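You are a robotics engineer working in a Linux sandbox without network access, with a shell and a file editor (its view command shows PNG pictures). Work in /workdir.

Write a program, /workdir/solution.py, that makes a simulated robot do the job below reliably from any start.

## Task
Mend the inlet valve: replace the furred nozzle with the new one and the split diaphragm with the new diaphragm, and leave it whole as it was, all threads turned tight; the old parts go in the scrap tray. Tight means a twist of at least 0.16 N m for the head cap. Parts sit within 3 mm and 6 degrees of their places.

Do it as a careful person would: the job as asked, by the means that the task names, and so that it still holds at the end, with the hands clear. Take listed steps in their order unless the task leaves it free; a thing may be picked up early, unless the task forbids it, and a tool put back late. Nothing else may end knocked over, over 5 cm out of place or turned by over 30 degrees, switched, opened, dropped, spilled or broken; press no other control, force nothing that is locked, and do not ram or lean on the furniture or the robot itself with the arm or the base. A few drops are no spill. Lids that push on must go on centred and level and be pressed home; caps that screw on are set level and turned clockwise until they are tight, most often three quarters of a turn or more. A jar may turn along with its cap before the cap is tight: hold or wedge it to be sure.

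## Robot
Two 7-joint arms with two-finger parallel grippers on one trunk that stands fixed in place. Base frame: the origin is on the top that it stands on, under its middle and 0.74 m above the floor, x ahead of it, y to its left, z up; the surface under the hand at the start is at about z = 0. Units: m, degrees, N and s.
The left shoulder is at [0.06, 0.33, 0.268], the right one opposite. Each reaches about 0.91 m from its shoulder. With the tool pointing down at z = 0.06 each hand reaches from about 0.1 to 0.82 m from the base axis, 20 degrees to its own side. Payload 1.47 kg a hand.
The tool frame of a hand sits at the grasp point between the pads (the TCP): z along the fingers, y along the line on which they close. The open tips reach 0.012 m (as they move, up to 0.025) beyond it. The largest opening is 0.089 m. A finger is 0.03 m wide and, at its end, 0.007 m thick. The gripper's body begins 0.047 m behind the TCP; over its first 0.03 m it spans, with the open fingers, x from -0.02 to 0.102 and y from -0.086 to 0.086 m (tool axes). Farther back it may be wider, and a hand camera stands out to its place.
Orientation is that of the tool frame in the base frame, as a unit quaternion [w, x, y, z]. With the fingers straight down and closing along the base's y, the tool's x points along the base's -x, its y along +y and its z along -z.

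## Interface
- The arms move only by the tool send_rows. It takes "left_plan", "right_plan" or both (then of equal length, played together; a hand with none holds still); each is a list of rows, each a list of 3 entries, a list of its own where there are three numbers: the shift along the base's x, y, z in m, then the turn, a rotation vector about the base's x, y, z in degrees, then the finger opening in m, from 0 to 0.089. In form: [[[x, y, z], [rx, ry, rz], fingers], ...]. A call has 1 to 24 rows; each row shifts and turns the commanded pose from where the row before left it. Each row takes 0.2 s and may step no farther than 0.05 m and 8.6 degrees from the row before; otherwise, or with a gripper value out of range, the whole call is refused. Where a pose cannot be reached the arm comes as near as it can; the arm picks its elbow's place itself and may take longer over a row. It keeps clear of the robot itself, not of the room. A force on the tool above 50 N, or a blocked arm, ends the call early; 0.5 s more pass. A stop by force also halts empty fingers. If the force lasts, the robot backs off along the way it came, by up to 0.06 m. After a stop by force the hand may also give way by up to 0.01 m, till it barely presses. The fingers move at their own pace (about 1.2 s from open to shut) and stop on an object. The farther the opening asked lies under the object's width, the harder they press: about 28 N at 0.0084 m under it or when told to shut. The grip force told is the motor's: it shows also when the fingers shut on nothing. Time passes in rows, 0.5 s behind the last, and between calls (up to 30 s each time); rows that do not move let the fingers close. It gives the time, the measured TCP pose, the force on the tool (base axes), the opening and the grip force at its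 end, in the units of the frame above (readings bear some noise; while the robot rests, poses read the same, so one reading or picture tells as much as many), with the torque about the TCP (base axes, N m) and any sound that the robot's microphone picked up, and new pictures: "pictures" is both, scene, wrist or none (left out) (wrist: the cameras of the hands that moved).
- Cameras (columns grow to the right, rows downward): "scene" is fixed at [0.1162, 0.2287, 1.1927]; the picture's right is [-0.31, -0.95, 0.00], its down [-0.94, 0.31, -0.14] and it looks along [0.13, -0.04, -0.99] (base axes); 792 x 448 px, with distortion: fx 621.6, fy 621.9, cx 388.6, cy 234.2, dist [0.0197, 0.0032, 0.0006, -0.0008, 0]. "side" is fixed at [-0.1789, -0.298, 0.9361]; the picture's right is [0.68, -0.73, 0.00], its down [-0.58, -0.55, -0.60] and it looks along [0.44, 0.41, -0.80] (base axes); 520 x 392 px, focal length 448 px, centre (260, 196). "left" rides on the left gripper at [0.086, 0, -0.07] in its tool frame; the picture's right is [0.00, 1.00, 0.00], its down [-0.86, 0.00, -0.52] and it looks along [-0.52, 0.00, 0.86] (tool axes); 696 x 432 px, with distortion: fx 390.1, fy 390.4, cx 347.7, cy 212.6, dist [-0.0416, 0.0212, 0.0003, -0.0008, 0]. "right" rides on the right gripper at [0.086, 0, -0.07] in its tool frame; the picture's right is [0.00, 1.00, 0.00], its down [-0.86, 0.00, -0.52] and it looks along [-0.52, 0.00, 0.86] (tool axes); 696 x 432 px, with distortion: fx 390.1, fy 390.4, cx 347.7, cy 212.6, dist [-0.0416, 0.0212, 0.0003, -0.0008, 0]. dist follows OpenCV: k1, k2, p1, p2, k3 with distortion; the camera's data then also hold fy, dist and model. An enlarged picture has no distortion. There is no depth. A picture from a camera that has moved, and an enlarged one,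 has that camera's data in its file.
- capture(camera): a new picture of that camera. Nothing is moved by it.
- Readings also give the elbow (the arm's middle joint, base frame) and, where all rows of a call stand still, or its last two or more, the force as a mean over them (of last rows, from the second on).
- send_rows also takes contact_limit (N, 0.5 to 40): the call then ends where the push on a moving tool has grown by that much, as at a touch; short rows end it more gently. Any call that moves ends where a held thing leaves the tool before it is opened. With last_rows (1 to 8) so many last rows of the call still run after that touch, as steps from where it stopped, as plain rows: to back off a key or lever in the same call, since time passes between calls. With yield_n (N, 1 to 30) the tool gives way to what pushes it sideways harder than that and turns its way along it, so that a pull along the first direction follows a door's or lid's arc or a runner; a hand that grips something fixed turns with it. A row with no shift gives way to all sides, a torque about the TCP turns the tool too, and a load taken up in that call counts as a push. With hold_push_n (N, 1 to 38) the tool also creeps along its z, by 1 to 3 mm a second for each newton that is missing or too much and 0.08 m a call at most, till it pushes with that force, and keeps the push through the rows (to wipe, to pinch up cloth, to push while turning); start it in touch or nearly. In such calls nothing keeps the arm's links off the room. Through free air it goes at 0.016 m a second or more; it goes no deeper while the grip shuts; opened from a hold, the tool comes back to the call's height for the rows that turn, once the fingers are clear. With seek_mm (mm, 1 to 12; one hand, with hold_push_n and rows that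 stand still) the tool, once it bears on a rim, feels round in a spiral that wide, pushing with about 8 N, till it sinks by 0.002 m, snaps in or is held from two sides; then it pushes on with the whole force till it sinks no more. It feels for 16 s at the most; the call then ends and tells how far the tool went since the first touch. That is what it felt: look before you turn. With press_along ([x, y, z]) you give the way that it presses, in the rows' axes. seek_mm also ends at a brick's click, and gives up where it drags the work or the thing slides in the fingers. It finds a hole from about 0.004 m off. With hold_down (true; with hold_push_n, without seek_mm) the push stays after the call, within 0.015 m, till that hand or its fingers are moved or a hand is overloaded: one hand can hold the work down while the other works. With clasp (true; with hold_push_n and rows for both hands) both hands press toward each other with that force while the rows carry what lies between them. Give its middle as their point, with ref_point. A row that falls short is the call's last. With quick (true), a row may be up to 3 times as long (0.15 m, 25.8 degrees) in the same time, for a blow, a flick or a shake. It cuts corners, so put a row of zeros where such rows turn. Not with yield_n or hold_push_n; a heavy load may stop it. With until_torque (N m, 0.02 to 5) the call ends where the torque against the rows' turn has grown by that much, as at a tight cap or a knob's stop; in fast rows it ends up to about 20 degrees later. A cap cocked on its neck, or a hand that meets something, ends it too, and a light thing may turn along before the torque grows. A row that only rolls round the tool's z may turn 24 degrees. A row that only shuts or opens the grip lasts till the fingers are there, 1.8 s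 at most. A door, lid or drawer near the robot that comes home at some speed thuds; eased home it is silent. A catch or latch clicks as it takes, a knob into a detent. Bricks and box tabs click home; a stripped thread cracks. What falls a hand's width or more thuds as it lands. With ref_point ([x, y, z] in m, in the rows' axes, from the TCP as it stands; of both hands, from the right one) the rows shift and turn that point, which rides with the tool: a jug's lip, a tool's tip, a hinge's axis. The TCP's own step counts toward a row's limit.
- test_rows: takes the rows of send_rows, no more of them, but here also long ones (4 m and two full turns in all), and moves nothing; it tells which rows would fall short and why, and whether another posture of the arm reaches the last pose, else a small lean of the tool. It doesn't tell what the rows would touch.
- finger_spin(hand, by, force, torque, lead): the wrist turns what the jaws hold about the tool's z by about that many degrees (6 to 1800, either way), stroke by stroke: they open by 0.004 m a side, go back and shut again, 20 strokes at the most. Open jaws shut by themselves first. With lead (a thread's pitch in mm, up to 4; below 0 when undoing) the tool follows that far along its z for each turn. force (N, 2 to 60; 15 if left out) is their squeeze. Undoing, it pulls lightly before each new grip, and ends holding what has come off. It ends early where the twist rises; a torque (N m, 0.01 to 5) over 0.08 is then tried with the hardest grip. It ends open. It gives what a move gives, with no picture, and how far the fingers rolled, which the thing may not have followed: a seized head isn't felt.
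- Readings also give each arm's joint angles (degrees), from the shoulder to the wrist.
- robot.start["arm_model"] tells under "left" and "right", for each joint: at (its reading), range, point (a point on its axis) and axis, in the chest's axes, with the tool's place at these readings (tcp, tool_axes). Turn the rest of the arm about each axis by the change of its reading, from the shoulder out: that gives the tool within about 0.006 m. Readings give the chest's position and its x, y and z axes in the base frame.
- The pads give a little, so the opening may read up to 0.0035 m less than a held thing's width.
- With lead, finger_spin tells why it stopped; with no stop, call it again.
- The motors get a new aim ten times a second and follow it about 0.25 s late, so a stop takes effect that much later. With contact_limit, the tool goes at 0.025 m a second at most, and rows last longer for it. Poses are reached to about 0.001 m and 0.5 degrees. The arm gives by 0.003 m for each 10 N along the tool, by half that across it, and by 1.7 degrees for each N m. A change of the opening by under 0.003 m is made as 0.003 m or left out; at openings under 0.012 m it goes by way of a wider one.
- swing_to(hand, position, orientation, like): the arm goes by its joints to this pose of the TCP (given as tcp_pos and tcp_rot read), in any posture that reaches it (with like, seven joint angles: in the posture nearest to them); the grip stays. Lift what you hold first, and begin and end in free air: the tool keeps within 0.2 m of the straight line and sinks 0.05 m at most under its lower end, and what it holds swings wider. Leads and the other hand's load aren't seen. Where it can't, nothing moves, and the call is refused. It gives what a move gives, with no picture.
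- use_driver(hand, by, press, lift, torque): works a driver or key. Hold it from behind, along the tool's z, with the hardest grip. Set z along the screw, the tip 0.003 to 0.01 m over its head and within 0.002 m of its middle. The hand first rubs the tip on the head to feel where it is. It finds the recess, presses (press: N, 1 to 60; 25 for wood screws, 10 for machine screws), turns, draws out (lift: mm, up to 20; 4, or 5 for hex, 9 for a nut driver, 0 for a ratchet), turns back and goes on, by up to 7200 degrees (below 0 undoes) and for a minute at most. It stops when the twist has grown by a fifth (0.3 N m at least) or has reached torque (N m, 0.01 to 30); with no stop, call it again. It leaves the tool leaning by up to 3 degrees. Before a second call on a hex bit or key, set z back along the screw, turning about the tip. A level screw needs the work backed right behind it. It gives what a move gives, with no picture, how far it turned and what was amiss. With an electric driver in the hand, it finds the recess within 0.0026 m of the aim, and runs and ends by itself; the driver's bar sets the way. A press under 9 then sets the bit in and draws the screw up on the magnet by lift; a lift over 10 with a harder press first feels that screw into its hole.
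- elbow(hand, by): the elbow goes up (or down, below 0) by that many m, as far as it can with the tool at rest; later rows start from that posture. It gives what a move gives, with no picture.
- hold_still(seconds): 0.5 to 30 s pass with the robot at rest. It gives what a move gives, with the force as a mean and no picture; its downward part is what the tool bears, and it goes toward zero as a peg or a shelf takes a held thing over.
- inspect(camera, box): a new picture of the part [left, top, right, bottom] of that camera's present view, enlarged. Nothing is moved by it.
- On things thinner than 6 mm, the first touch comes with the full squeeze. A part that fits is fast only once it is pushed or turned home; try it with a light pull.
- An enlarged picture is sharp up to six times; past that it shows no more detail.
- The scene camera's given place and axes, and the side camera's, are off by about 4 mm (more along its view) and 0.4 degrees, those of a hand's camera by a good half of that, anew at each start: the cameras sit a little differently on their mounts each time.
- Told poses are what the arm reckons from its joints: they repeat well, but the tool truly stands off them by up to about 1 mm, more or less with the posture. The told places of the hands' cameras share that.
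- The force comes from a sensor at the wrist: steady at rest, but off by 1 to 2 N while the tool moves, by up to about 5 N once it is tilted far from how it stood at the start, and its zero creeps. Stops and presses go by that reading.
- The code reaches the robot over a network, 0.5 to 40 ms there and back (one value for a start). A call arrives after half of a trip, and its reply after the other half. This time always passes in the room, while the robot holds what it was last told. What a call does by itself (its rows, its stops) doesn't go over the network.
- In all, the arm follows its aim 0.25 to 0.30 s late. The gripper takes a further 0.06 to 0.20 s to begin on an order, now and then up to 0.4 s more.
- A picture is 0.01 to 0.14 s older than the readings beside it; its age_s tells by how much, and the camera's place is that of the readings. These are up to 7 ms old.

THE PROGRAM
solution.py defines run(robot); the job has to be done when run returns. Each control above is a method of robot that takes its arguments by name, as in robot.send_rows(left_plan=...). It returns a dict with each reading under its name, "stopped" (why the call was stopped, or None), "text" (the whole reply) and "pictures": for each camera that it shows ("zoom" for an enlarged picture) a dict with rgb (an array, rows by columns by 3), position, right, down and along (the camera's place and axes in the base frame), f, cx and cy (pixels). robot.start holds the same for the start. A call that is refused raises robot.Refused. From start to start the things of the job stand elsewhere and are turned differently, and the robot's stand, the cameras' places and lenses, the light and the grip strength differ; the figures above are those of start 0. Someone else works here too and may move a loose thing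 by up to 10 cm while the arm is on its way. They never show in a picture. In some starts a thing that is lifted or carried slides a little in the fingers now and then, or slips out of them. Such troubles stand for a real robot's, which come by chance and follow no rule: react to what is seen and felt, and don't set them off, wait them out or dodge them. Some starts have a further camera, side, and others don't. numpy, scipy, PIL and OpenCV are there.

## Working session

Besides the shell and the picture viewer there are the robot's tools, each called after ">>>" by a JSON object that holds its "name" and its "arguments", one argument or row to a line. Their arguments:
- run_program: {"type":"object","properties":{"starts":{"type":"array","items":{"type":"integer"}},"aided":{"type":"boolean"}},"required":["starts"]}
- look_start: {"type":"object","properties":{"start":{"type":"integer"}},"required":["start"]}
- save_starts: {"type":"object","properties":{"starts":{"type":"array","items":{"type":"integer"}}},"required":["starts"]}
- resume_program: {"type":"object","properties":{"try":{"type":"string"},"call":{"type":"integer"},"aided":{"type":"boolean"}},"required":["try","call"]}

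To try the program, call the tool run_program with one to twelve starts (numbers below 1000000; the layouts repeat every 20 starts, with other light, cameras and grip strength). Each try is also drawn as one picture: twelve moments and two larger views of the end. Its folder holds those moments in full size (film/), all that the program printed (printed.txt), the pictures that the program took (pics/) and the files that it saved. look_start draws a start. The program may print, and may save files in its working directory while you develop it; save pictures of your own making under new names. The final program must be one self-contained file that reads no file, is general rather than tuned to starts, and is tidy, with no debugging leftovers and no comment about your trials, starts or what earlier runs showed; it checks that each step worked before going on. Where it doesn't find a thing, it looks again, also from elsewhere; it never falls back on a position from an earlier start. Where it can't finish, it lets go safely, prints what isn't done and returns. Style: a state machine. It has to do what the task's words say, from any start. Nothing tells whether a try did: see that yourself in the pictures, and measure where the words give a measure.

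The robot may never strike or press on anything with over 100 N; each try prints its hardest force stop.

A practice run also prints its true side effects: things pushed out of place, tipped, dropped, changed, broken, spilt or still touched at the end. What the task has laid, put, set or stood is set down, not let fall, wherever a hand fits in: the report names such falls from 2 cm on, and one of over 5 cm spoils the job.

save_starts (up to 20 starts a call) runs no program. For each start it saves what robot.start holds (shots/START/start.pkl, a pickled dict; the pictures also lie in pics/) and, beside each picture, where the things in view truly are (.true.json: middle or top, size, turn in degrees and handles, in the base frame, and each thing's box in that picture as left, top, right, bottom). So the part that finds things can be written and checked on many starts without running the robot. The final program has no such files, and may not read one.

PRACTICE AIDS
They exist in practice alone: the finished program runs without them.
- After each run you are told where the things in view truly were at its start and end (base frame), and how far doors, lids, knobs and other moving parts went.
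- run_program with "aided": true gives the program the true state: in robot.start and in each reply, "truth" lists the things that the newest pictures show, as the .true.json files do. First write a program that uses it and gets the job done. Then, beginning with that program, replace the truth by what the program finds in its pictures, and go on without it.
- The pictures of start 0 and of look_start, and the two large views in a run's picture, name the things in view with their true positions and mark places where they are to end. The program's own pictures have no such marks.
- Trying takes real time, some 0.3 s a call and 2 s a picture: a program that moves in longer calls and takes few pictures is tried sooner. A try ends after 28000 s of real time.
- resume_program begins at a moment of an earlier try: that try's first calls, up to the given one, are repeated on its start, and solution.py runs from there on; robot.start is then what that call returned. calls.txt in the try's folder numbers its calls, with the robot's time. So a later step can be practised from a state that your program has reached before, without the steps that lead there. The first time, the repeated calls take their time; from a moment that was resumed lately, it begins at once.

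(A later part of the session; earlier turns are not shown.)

View /tmp/m0.png

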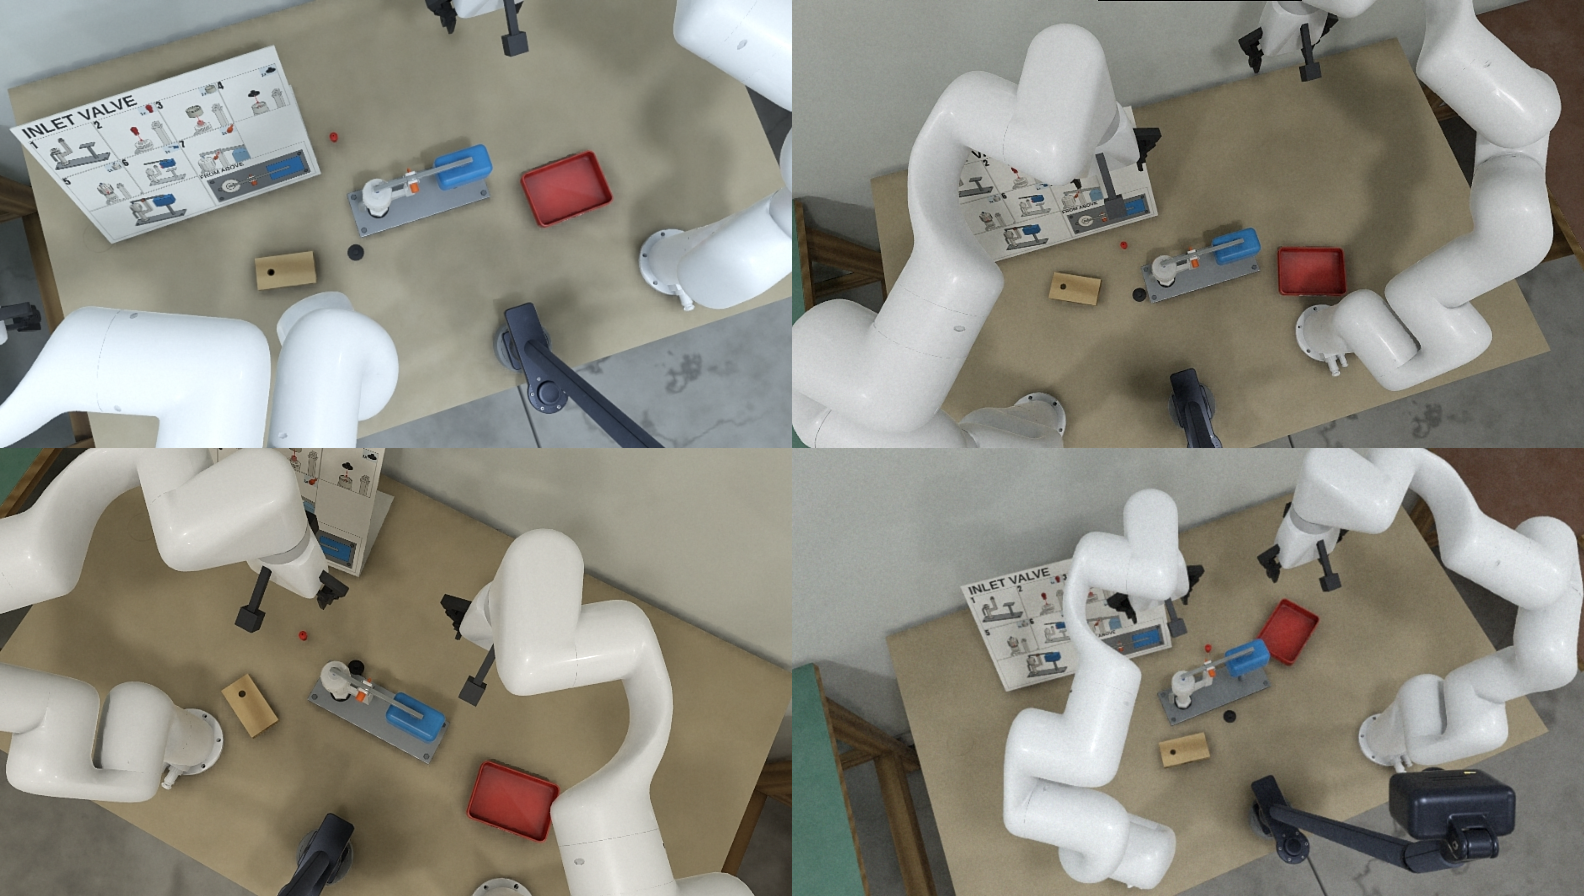

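View /tmp/m1.png

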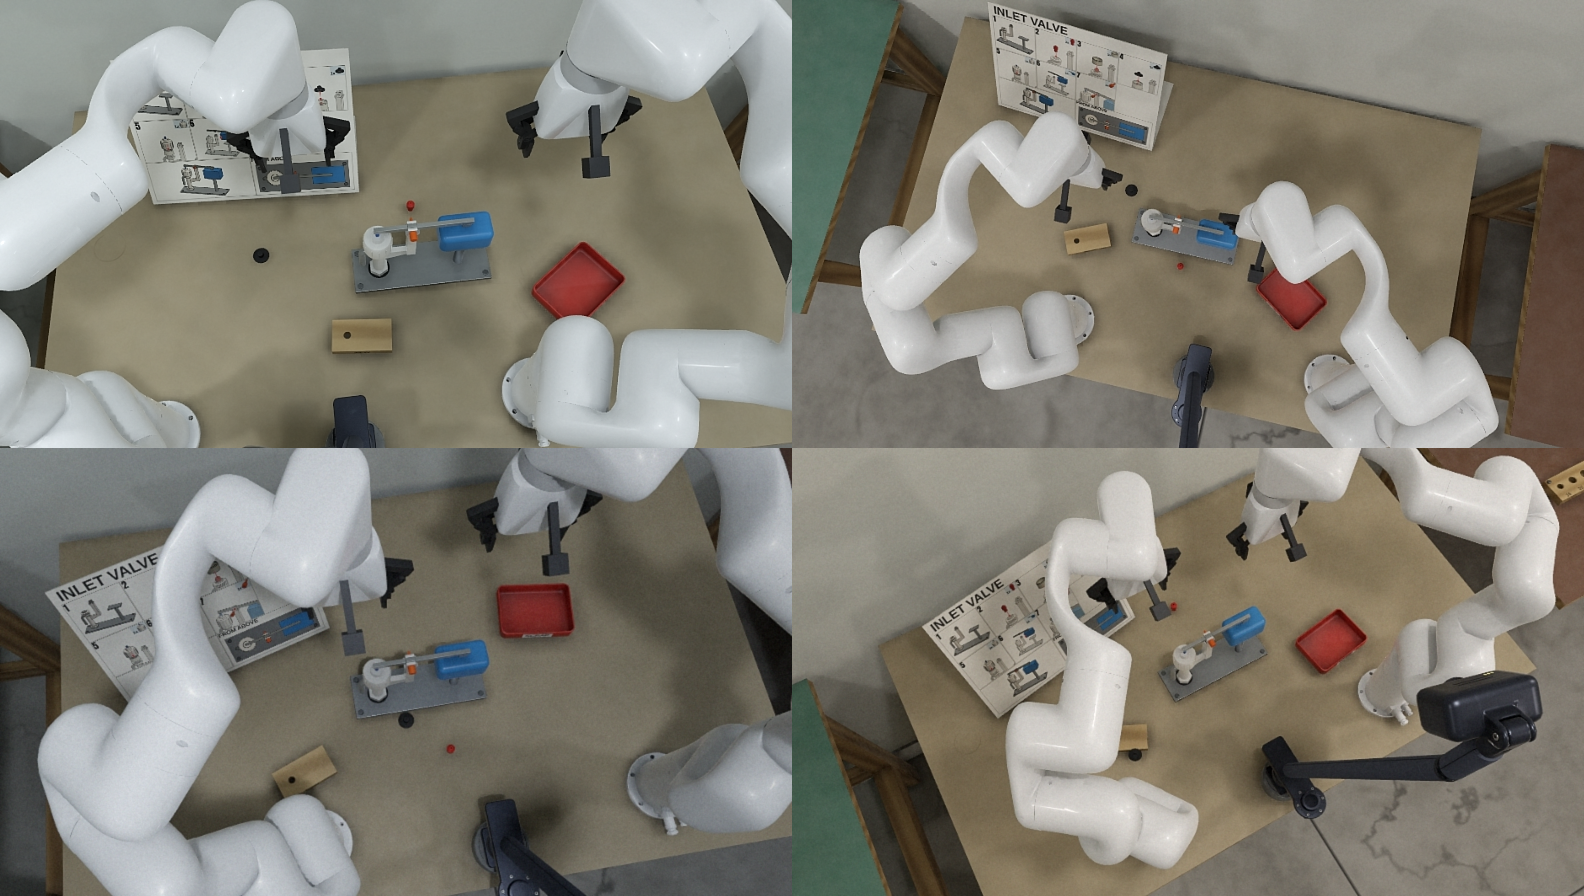

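View /tmp/m2.png

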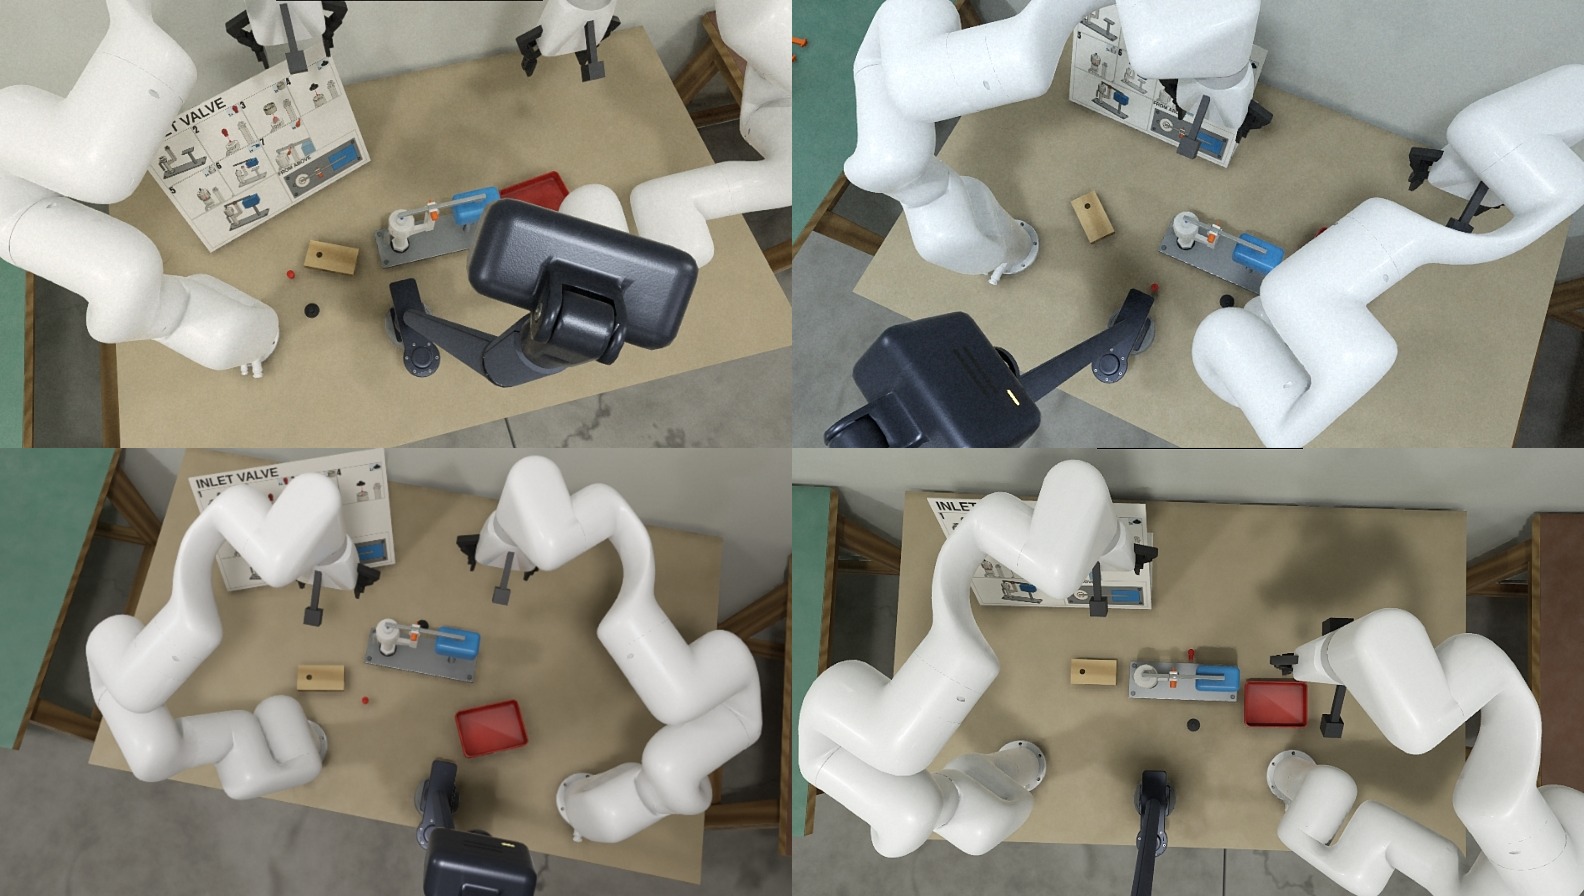

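View /tmp/m3.png

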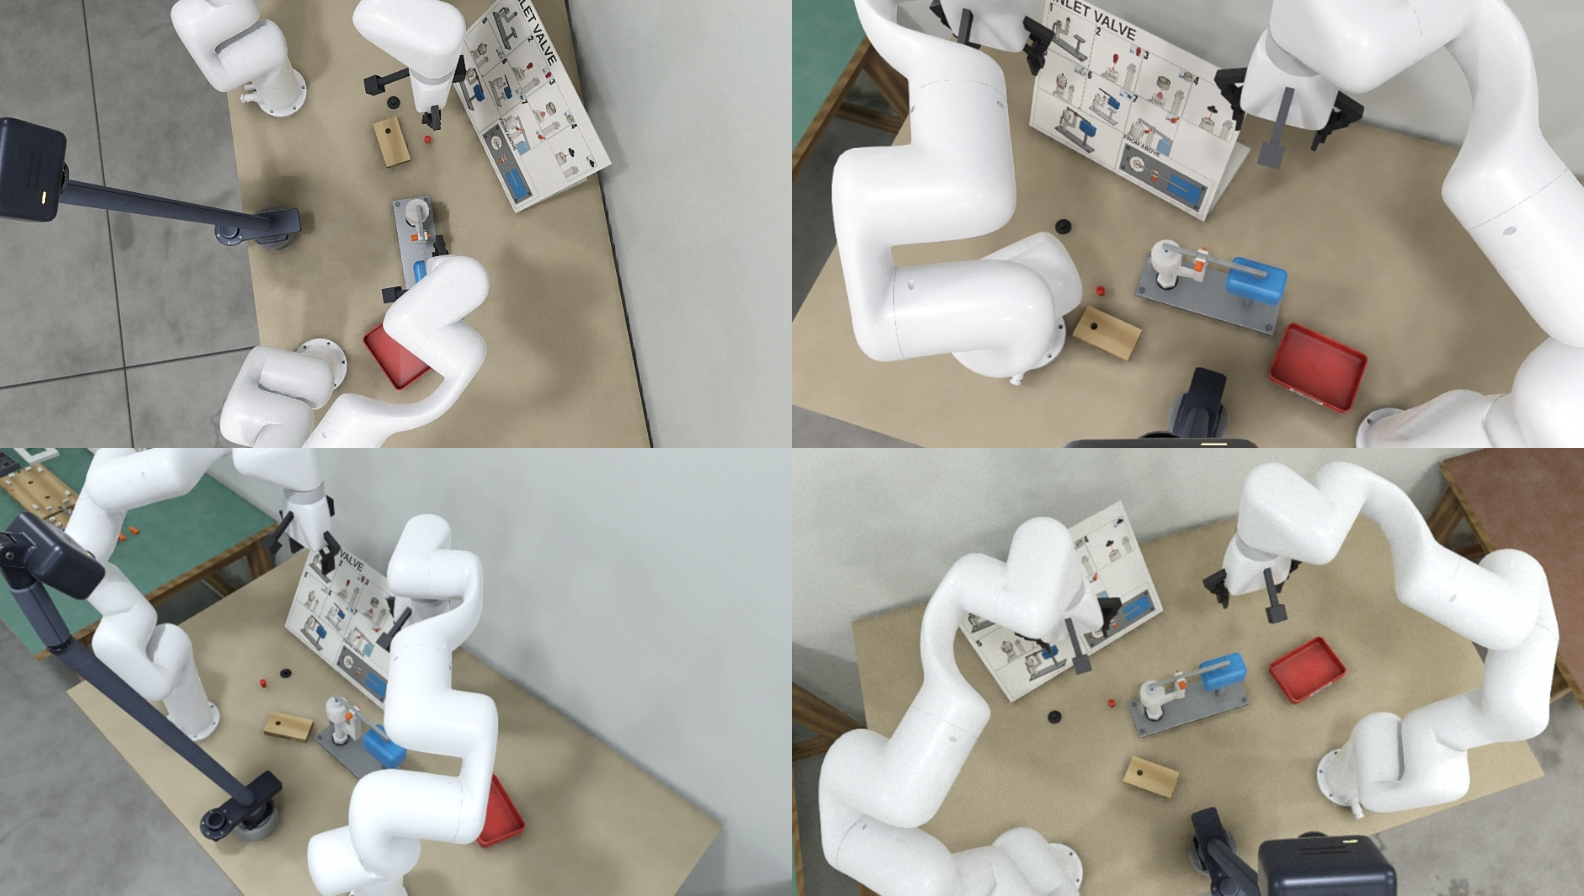

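View /tmp/m4.png

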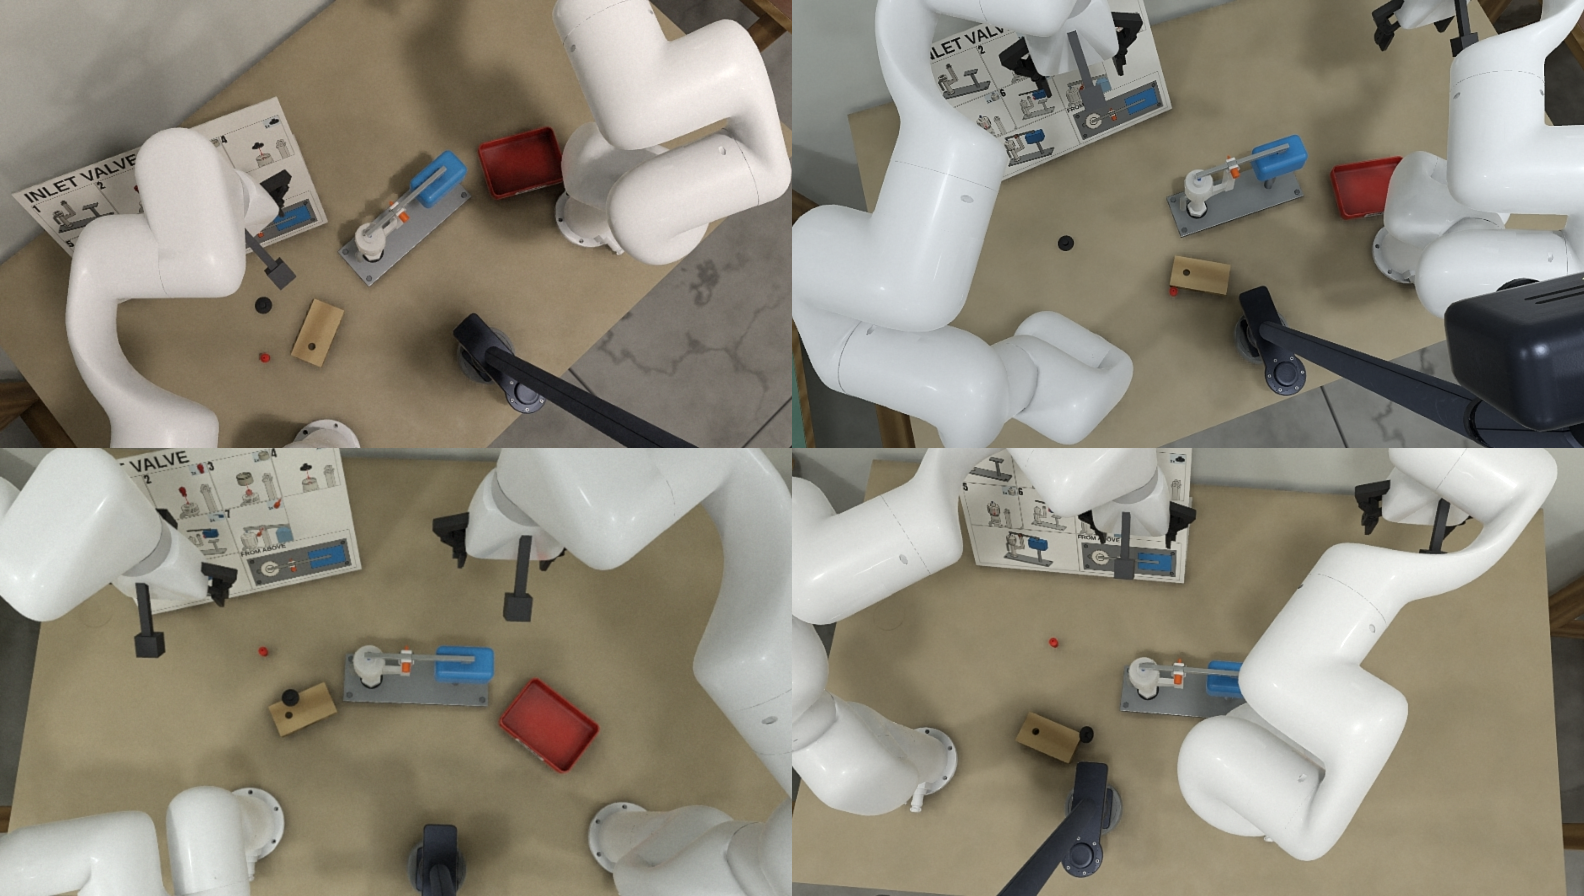

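```bash
mkdir -p /workdir/dev; cd /workdir; cat > dev/base.py <<'EOF'
import numpy as np, cv2, json, pickle
from scipy.spatial.transform import Rotation as Rot

DOWN = np.array([[-1., 0, 0], [0, 1, 0], [0, 0, -1]])
def Rz(a): return Rot.from_euler('z', a, degrees=True).as_matrix()
def Ry(a): return Rot.from_euler('y', a, degrees=True).as_matrix()
def Rx(a): return Rot.from_euler('x', a, degrees=True).as_matrix()
def q2R(q): return Rot.from_quat([q[1], q[2], q[3], q[0]]).as_matrix()
def R2q(R):
    x, y, z, w = Rot.from_matrix(R).as_quat(); return [w, x, y, z]

class Bot:
    def __init__(s, robot):
        s.r = robot; s.last = robot.start
        s.g = {h: (0.089 if robot.start[h+'_grip_force'] < 1 else 0.0) for h in ('left', 'right')}
        s.n = 0
    def pos(s, h): return np.array(s.last[h+'_tcp_pos'])
    def rot(s, h): return q2R(s.last[h+'_tcp_rot'])
    def up(s, r):
        if 'left_tcp_pos' in r: s.last = r
        return r
    def show(s, h, tag=''):
        l = s.last
        e = Rot.from_matrix(s.rot(h) @ DOWN.T).as_euler('zyx', degrees=True)
        print(f"{tag:12s} t={l['time_s']} {h} p={l[h+'_tcp_pos']} e={np.round(e,1)} F={l[h+'_ft_force']} T={l[h+'_torque']} w={l[h+'_grip_width']} gf={l[h+'_grip_force']} J={l[h+'_joint angles']} stop={l['stopped']}")
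    def move(s, h, p=None, R=None, g=None, step=0.03, astep=8.0, **kw):
        p0, R0 = s.pos(h), s.rot(h)
        p = p0 if p is None else np.array(p, float)
        R = R0 if R is None else R
        if g is not None: s.g[h] = g
        rv = Rot.from_matrix(R @ R0.T).as_rotvec(degrees=True)
        n = max(1, int(np.ceil(max(np.linalg.norm(p-p0)/step, np.linalg.norm(rv)/astep))))
        row = [list((p-p0)/n), list(rv/n), s.g[h]]
        while n > 0:
            k = min(n, 24); n -= k
            r = s.up(s.r.send_rows(**{h+'_plan': [row]*k}, **kw))
            if r['stopped']: print('STOP', r['stopped']); break
        return r
    def grip(s, h, g):
        s.g[h] = g
        return s.up(s.r.send_rows(**{h+'_plan': [[[0,0,0],[0,0,0],g]]}))
    def cap(s, cam): return s.r.capture(camera=cam)['pictures'][cam]
    def zoom(s, cam, box): return s.r.inspect(camera=cam, box=[int(b) for b in box])['pictures']['zoom']

def project(c, P):
    d = np.atleast_2d(P) - c['position']
    x = d @ c['right'] / (d @ c['along']); y = d @ c['down'] / (d @ c['along'])
    if 'dist' in c:
        k1, k2, p1, p2, k3 = c['dist']; r2 = x*x+y*y; k = 1+k1*r2+k2*r2**2+k3*r2**3
        x, y = x*k+2*p1*x*y+p2*(r2+2*x*x), y*k+p1*(r2+2*y*y)+2*p2*x*y
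    return np.stack([c['cx']+c['f']*x, c['cy']+c.get('fy', c['f'])*y], -1)

def truth(r, name):
    t = r['truth']
    t = t['things'] if isinstance(t, dict) else t
    return [x for x in t if x['name'] == name]
EOF
cat > dev/e1.py <<'EOF'
def run(robot):
    b = Bot(robot)
    print(robot.start['truth'])
    print([a for a in dir(robot) if not a.startswith('_')])
    b.zoom('scene', [0, 30, 330, 250])
    b.zoom('scene', [340, 130, 500, 245])
    b.zoom('side', [230, 130, 350, 260])
    b.zoom('side', [160, 0, 310, 150])
    b.move('right', [0.45, -0.25, 0.40]); b.show('right')
    b.move('left', [0.35, 0.45, 0.40]); b.show('left')
    R = Ry(-15) @ DOWN
    b.move('left', [0.36, 0.45, 0.30], R); b.show('left')
    r=robot.capture(camera='left'); print(r['text']); print(r.keys())
    for box in ([100,0,350,150],[350,0,600,150],[100,130,350,280],[350,130,600,280]):
        b.zoom('left', box)
    b.move('left', [0.30, 0.40, 0.40], DOWN); b.show('left')
    b.move('left', [0.28, 0.15, 0.28], DOWN); b.show('left')
    b.cap('left')
    b.move('left', [0.20, 0.15, 0.22], DOWN); b.show('left')
    b.cap('left')
    b.move('left', [0.20, 0.15, 0.16], Ry(-25)@DOWN); b.show('left')
    c=b.cap('left')
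    u,v=project(c,[0.33,0.15,0.14])[0]
    b.zoom('left',[u-120,v-90,u+120,v+90])
EOF
cat dev/base.py dev/e1.py > solution.py
```

```text
(no output)
```

>>> {"name": "run_program", "arguments": {
  "starts": [0],
  "aided": true
}}

```text
start 0: the program crashed; ended at 13 s after 20 calls; force stops 0; side effects: none; picture: runs/002_start0/film.png
truly, at the start (base frame, m): new nozzle middle [0.488, 0.216, 0.014], turned -126.0 degrees; new diaphragm middle [0.261, 0.242, 0.007], turned 151.0 degrees; float arm middle [0.33, 0.077, 0.147], turned -90.0 degrees; pivot pin middle [0.327, 0.115, 0.177], turned -90.0 degrees; head cap middle [0.33, 0.175, 0.141], turned -90.0 degrees; scrap tray top [0.253, -0.18, 0.004], turned -87.0 degrees
truly, at the end (base frame, m): new nozzle middle [0.488, 0.216, 0.014], turned -126.0 degrees; new diaphragm middle [0.261, 0.242, 0.007], turned 151.0 degrees; float arm middle [0.33, 0.077, 0.147], turned -90.0 degrees; pivot pin middle [0.327, 0.115, 0.177], turned -90.0 degrees; head cap middle [0.33, 0.175, 0.141], turned -90.0 degrees; scrap tray top [0.253, -0.18, 0.004], turned -87.0 degrees; spares block middle [0.267, 0.379, 0.009], turned -100.0 degrees; scrap tray middle [0.253, -0.18, 0.015], turned -87.0 degrees
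foot_top_z': [0.169, 0.185]}, {'name': 'head cap', 'centre': [0.33, 0.175, 0.141], 'size': [0.051, 0.051, 0.058], 'yaw': -90.0, 'tilt': 0, 'foot_top_z': [0.112, 0.171]}, {'name': 'scrap tray', 'top': [0.253, -0.18, 0.004], 'size': [0.144, 0.104], 'yaw': -87.0}]
['Refused', 'start']
             t=2.3 right p=[0.4496, -0.2506, 0.4007] e=[ 0.1  0.1 -0. ] F=[-0.1, 0.2, -0.4] T=[-0.03, -0.01, 0.01] w=0.0888 gf=0.1 J=[5.6, -14.0, 4.9, 103.1, 1.2, 90.9, -169.7] stop=None
             t=4.6 left p=[0.3496, 0.4502, 0.3995] e=[0.1 0.1 0.1] F=[0.0, 0.0, -0.1] T=[0.0, 0.01, 0.0] w=0.0888 gf=0.0 J=[-81.7, -41.5, 35.4, 114.8, 22.8, 100.1, 130.7] stop=None
             t=6.1 left p=[0.3608, 0.4505, 0.3005] e=[ -0.  -14.9  -0.1] F=[0.1, -0.2, 0.0] T=[0.03, 0.02, 0.0] w=0.0888 gf=0.1 J=[-75.1, -53.3, 32.9, 142.0, 38.4, 78.6, 122.8] stop=None
taken
dict_keys(['stopped', 'text', 'taken', 'truth', 'pictures'])
             t=7.8 left p=[0.2997, 0.3998, 0.3998] e=[ 0.  -0.3  0.2] F=[-0.1, -0.1, -0.2] T=[0.02, -0.01, 0.01] w=0.0888 gf=0.1 J=[-75.0, -53.5, 28.0, 122.0, 23.4, 106.3, 129.6] stop=None
             t=10.8 left p=[0.2801, 0.1502, 0.2794] e=[ 0.1  0.2 -0.1] F=[0.0, -0.3, 0.0] T=[0.05, 0.0, 0.01] w=0.0888 gf=0.0 J=[-47.0, -77.9, 45.1, 136.4, 47.2, 109.1, 164.3] stop=None
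             t=12.2 left p=[0.1997, 0.1498, 0.2202] e=[-0.5 -0.2 -0.3] F=[0.1, -0.2, 0.1] T=[0.03, 0.01, 0.01] w=0.0888 gf=0.0 J=[-29.8, -93.7, 44.4, 152.1, 49.7, 112.8, 170.8] stop=None
             t=13.3 left p=[0.2009, 0.1502, 0.1887] e=[  0.1 -13.1   0.1] F=[0.0, -0.4, -0.1] T=[0.05, 0.01, 0.01] w=0.0888 gf=0.0 J=[-22.7, -115.7, 48.4, 161.3, 58.8, 113.9, 175.4] stop=None
Traceback (most recent call last):
  File "solution.py", line 80, in run
    b.zoom('left',[u-120,v-90,u+120,v+90])
    ~~~~~~^^^^^^^^^^^^^^^^^^^^^^^^^^^^^^^^
  File "solution.py", line 43, in zoom
    def zoom(s, cam, box): return s.r.inspect(camera=cam, box=[int(b) for b in box])['pictures']['zoom']
                                  ~~~~~~~~~~~^^^^^^^^^^^^^^^^^^^^^^^^^^^^^^^^^^^^^^^
Refused: 465 is not a number from 0 to 432
```

```bash
cd /workdir; ls -R runs | head -70; cat runs/002_start0/calls.txt
```

```text
runs:
002_start0

runs/002_start0:
calls.txt
film
film.png
pics
printed.txt
solution.py

runs/002_start0/film:
00_0s.png
01_0s.png
02_6s.png
03_6s.png
04_6s.png
05_6s.png
06_12s.png
07_12s.png
08_12s.png
09_12s.png
10_13s.png
11_13s.png

runs/002_start0/pics:
000_left.json
000_left.png
000_right.json
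000_right.png
000_scene.json
000_scene.png
000_side.json
000_side.png
001_zoom.json
001_zoom.png
002_zoom.json
002_zoom.png
003_zoom.json
003_zoom.png
004_zoom.json
004_zoom.png
009_left.json
009_left.png
010_zoom.json
010_zoom.png
011_zoom.json
011_zoom.png
012_zoom.json
012_zoom.png
013_zoom.json
013_zoom.png
016_left.json
016_left.png
019_left.json
019_left.png
021_left.json
021_left.png
1 0.1 s inspect
2 0.1 s inspect
3 0.1 s inspect
4 0.1 s inspect
5 2.3 s send_rows
6 4.6 s send_rows
7 6.1 s send_rows
8 6.1 s capture
9 6.2 s inspect
10 6.2 s inspect
11 6.2 s inspect
12 6.2 s inspect
13 7.8 s send_rows
14 10.8 s send_rows
15 10.8 s capture
16 12.2 s send_rows
17 12.2 s capture
18 13.3 s send_rows
19 13.3 s capture
```

View /workdir/runs/002_start0/pics/001_zoom.png

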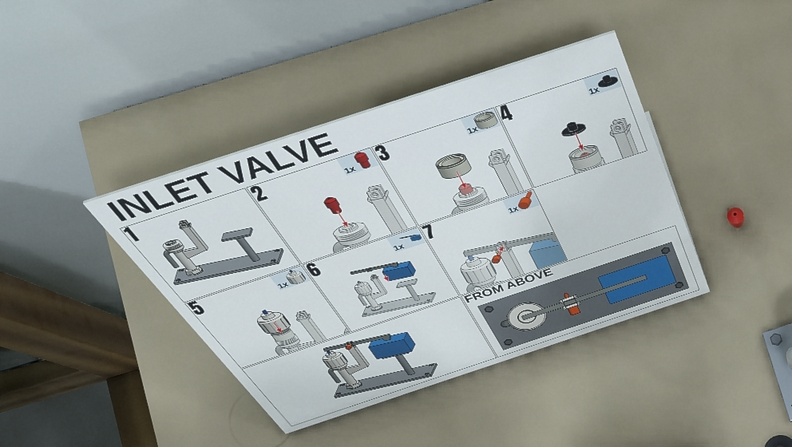

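View /workdir/runs/002_start0/pics/002_zoom.png

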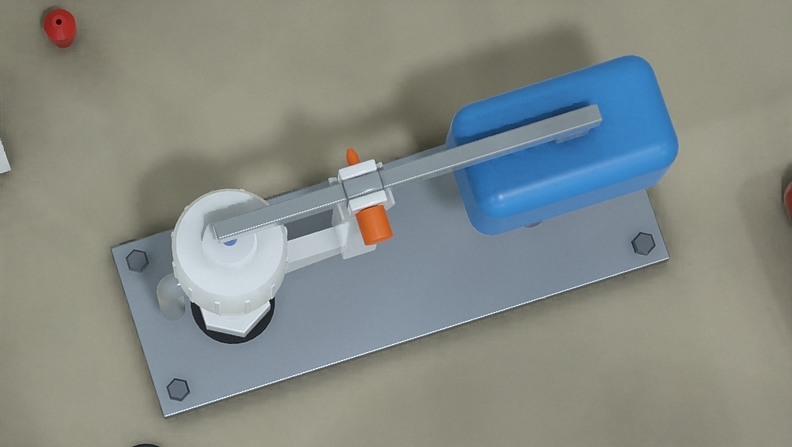

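View /workdir/runs/002_start0/pics/003_zoom.png

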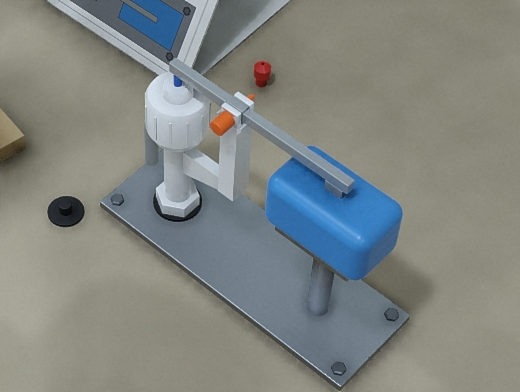

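View /workdir/runs/002_start0/pics/009_left.png

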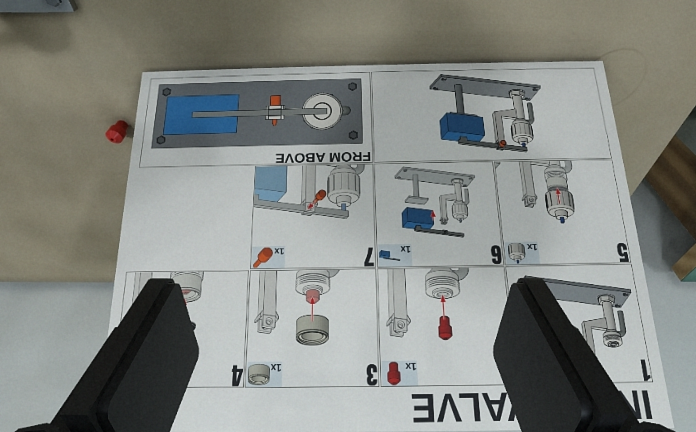

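View /workdir/runs/002_start0/pics/019_left.png

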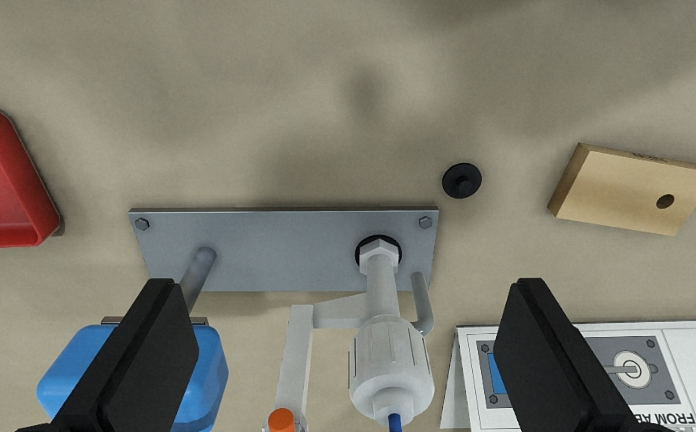

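```bash
cd /workdir/runs/002_start0/pics; python3 -c "
import cv2, numpy as np
a=[cv2.imread(f'0{i}_zoom.png')[::-1,::-1] for i in (13,12,11,10)]
print([x.shape for x in a])
cv2.imwrite('/tmp/a.png',np.vstack([np.hstack(a[:2]),np.hstack(a[2:])]))"; cat 010_zoom.json
```

```text
[(434, 696, 3), (434, 696, 3), (434, 696, 3), (434, 696, 3)]
{"position": [0.2597, 0.4509, 0.3463], "right": [0.0013, 1.0, -0.0011], "down": [0.6946, -0.0, 0.7194], "along": [0.7194, -0.0017, -0.6946], "f": 1066.7, "cx": 689.3, "cy": 598.7, "age_s": 0.046}
```

View /tmp/a.png

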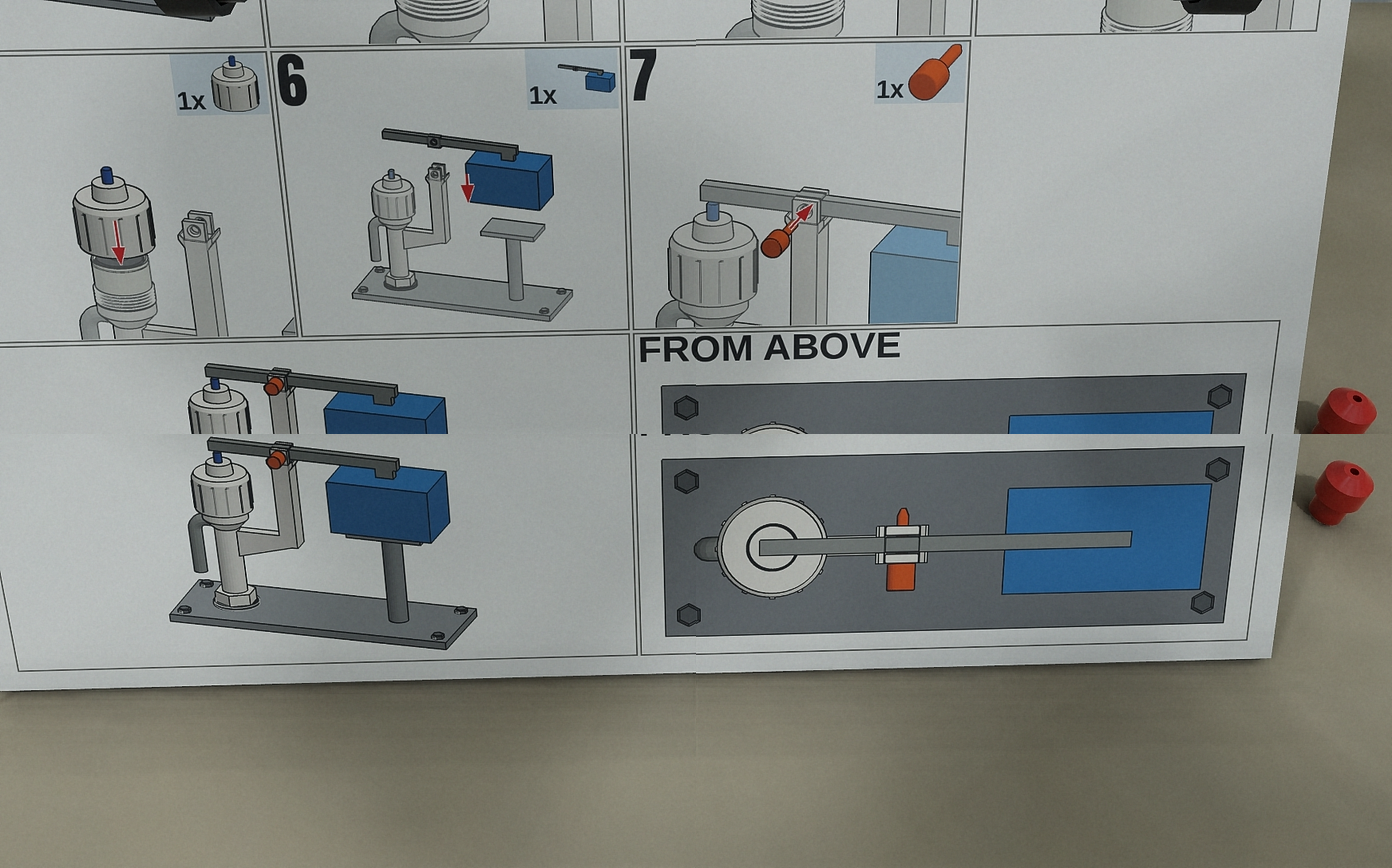

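```bash
cd /workdir; cat >> dev/base.py <<'EOF'

def zoom_at(b, cam, P, half, c=None):
    c = c or b.cap(cam)
    u, v = project(c, P)[0]
    H, W = c['rgb'].shape[:2]
    hw, hh = half, half*H/W
    u = np.clip(u, hw, W-hw); v = np.clip(v, hh, H-hh)
    return b.zoom(cam, [u-hw, v-hh, u+hw, v+hh])
EOF
cat > dev/e2.py <<'EOF'
def run(robot):
    b = Bot(robot)
    b.move('right', [0.45, -0.25, 0.40]); b.show('right')
    b.move('left', [0.36, 0.45, 0.34], Ry(-15) @ DOWN)
    b.move('left', [0.46, 0.45, 0.34], Ry(-15) @ DOWN); b.show('left')
    b.cap('left')
    for box in ([50,0,350,186],[350,0,650,186]):
        b.zoom('left', box)
    b.move('left', [0.30, 0.55, 0.40], DOWN); b.show('left')
    h='right'
    b.move(h, [0.45, -0.12, 0.10]); b.show(h)
    for g in (0.089, 0.07, 0.055, 0.04, 0.03, 0.02, 0.013, 0.0):
        b.move(h, [0.45, -0.12, 0.032], g=g)
        b.grip(h, g)
        b.show(h,'pre')
        b.cap(h)
        r = b.move(h, [0.45, -0.12, 0.005], step=0.001, contact_limit=2)
        b.show(h, f'touch {g}')
        if g==0.089: print(r['text'], r.keys())
    b.move(h, [0.45, -0.12, 0.30], g=0.089)
    b.move(h, [0.33, 0.13, 0.27]); b.show(h)
    zoom_at(b, h, [0.33,0.14,0.17], 170)
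    b.move(h, [0.30, 0.115, 0.22]); b.show(h)
    zoom_at(b, h, [0.33,0.115,0.177], 80)
    b.move(h, [0.27, 0.115, 0.22]); b.show(h)
    b.move(h, [0.27, 0.115, 0.16], Ry(-45)@DOWN); b.show(h)
    zoom_at(b, h, [0.33,0.13,0.16], 170)
    zoom_at(b, h, [0.33,0.115,0.177], 60)
    b.move(h, [0.27, 0.115, 0.26], DOWN); b.show(h)
    b.move(h, [0.33, 0.12, 0.26], Rz(90)@DOWN); b.show(h)
    b.move(h, [0.33, 0.12, 0.22], Rz(90)@DOWN); b.show(h)
    zoom_at(b, h, [0.33,0.115,0.177], 80)
    b.move(h, [0.33, 0.19, 0.22], Rz(90)@DOWN); b.show(h)
    zoom_at(b, h, [0.33,0.115,0.177], 80)
    b.move(h, [0.33, 0.12, 0.30], DOWN); b.show(h)
EOF
cat dev/base.py dev/e2.py > solution.py
```

```text
(no output)
```

>>> {"name": "run_program", "arguments": {
  "starts": [0],
  "aided": true
}}

```text
start 0: the program ran to its end; ended at 72 s after 62 calls; force stops 0; side effects: none; picture: runs/003_start0/film.png
truly, at the start (base frame, m): new nozzle middle [0.488, 0.216, 0.014], turned -126.0 degrees; new diaphragm middle [0.261, 0.242, 0.007], turned 151.0 degrees; float arm middle [0.33, 0.077, 0.147], turned -90.0 degrees; pivot pin middle [0.327, 0.115, 0.177], turned -90.0 degrees; head cap middle [0.33, 0.175, 0.141], turned -90.0 degrees; scrap tray top [0.253, -0.18, 0.004], turned -87.0 degrees
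truly, at the end (base frame, m): new nozzle middle [0.488, 0.216, 0.014], turned -126.0 degrees; new diaphragm middle [0.261, 0.242, 0.007], turned 151.0 degrees; float arm middle [0.33, 0.077, 0.147], turned -90.0 degrees; pivot pin middle [0.327, 0.115, 0.177], turned -90.0 degrees; head cap middle [0.33, 0.175, 0.141], turned -90.0 degrees; scrap tray top [0.253, -0.18, 0.004], turned -87.0 degrees; leaflet middle [0.519, 0.473, 0.133], turned -89.0 degrees; spares block middle [0.267, 0.379, 0.009], turned -100.0 degrees; scrap tray middle [0.253, -0.18, 0.015], turned -87.0 degrees
and): the force on the tool changed by as much as was asked; the commanded pose now lies on the row's line, as far along as the tool got
pre          t=48.9 right p=[0.45, -0.1197, 0.0314] e=[ 0.1  0.3 -0.1] F=[0.0, 0.0, -0.4] T=[0.0, 0.0, 0.01] w=0.0 gf=22.7 J=[13.2, 16.2, 14.6, 134.2, -7.9, 30.7, -146.0] stop=None
STOP stopped in row 10 (right hand): the force on the tool changed by as much as was asked; the commanded pose now lies on the row's line, as far along as the tool got
touch 0.0    t=51.4 right p=[0.45, -0.1197, 0.0238] e=[ 0.1  0.3 -0.1] F=[0.0, 0.3, 0.3] T=[-0.03, -0.03, 0.03] w=0.0 gf=22.7 J=[13.4, 17.3, 14.3, 134.2, -8.6, 29.6, -145.5] stop=stopped in row 10 (right hand): the force on the tool changed by as much as was asked; the commanded pose now lies on the row's line, as far along as the tool got
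             t=56.5 right p=[0.3309, 0.1314, 0.2701] e=[ 0.   0.  -0.5] F=[-0.1, 0.6, 0.2] T=[-0.07, -0.02, 0.03] w=0.0883 gf=0.1 J=[30.3, 13.6, 33.2, 95.5, -7.9, 73.6, -114.9] stop=None
             t=57.7 right p=[0.3, 0.1148, 0.2199] e=[ 0.1 -0.  -0.3] F=[0.1, 0.3, -0.2] T=[-0.05, 0.01, 0.03] w=0.0883 gf=0.0 J=[29.5, 8.8, 34.1, 109.3, -5.6, 63.8, -114.3] stop=None
             t=58.6 right p=[0.27, 0.1152, 0.2193] e=[ 0.1 -0.  -0.3] F=[0.0, 0.7, -0.1] T=[-0.1, 0.0, 0.02] w=0.0883 gf=0.1 J=[30.6, 6.0, 35.4, 112.5, -4.1, 62.9, -112.3] stop=None
             t=60.4 right p=[0.2705, 0.1148, 0.1609] e=[ -0.2 -44.8   0. ] F=[0.1, 0.3, -0.1] T=[0.0, 0.0, -0.02] w=0.0883 gf=0.0 J=[43.9, 9.1, 38.0, 127.6, -63.6, 58.5, -56.5] stop=None
             t=62.2 right p=[0.2691, 0.115, 0.2592] e=[ 0.1 -0.3  0.3] F=[0.1, 0.4, 0.0] T=[-0.06, 0.01, 0.01] w=0.0883 gf=0.2 J=[31.7, 3.3, 34.0, 108.7, -2.2, 68.0, -113.7] stop=None
             t=66.1 right p=[0.3296, 0.1197, 0.2603] e=[89.9 -0.1 -0.2] F=[0.2, 0.4, -0.3] T=[-0.05, 0.03, 0.02] w=0.0883 gf=0.0 J=[-4.8, 55.7, 98.6, 95.7, -55.0, 94.1, -175.0] stop=None
             t=67.9 right p=[0.3306, 0.1196, 0.2201] e=[90.3 -0.2  0.2] F=[-0.1, 0.2, -0.1] T=[-0.04, -0.02, 0.02] w=0.0883 gf=0.1 J=[-6.2, 57.9, 96.1, 100.7, -57.6, 89.3, -174.2] stop=None
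             t=69.1 right p=[0.3297, 0.1905, 0.2201] e=[89.7  0.1 -0.1] F=[0.1, 0.4, -0.2] T=[-0.07, 0.0, 0.01] w=0.0883 gf=0.1 J=[11.1, 58.2, 87.2, 83.7, -58.0, 91.1, -175.5] stop=None
             t=72.1 right p=[0.3299, 0.1201, 0.3012] e=[ 0.2 -0.3  0.1] F=[-0.1, 0.2, 0.0] T=[-0.03, 0.01, 0.01] w=0.0883 gf=0.1 J=[-5.4, 39.6, 90.5, 91.7, -39.9, 88.9, -94.1] stop=None
```

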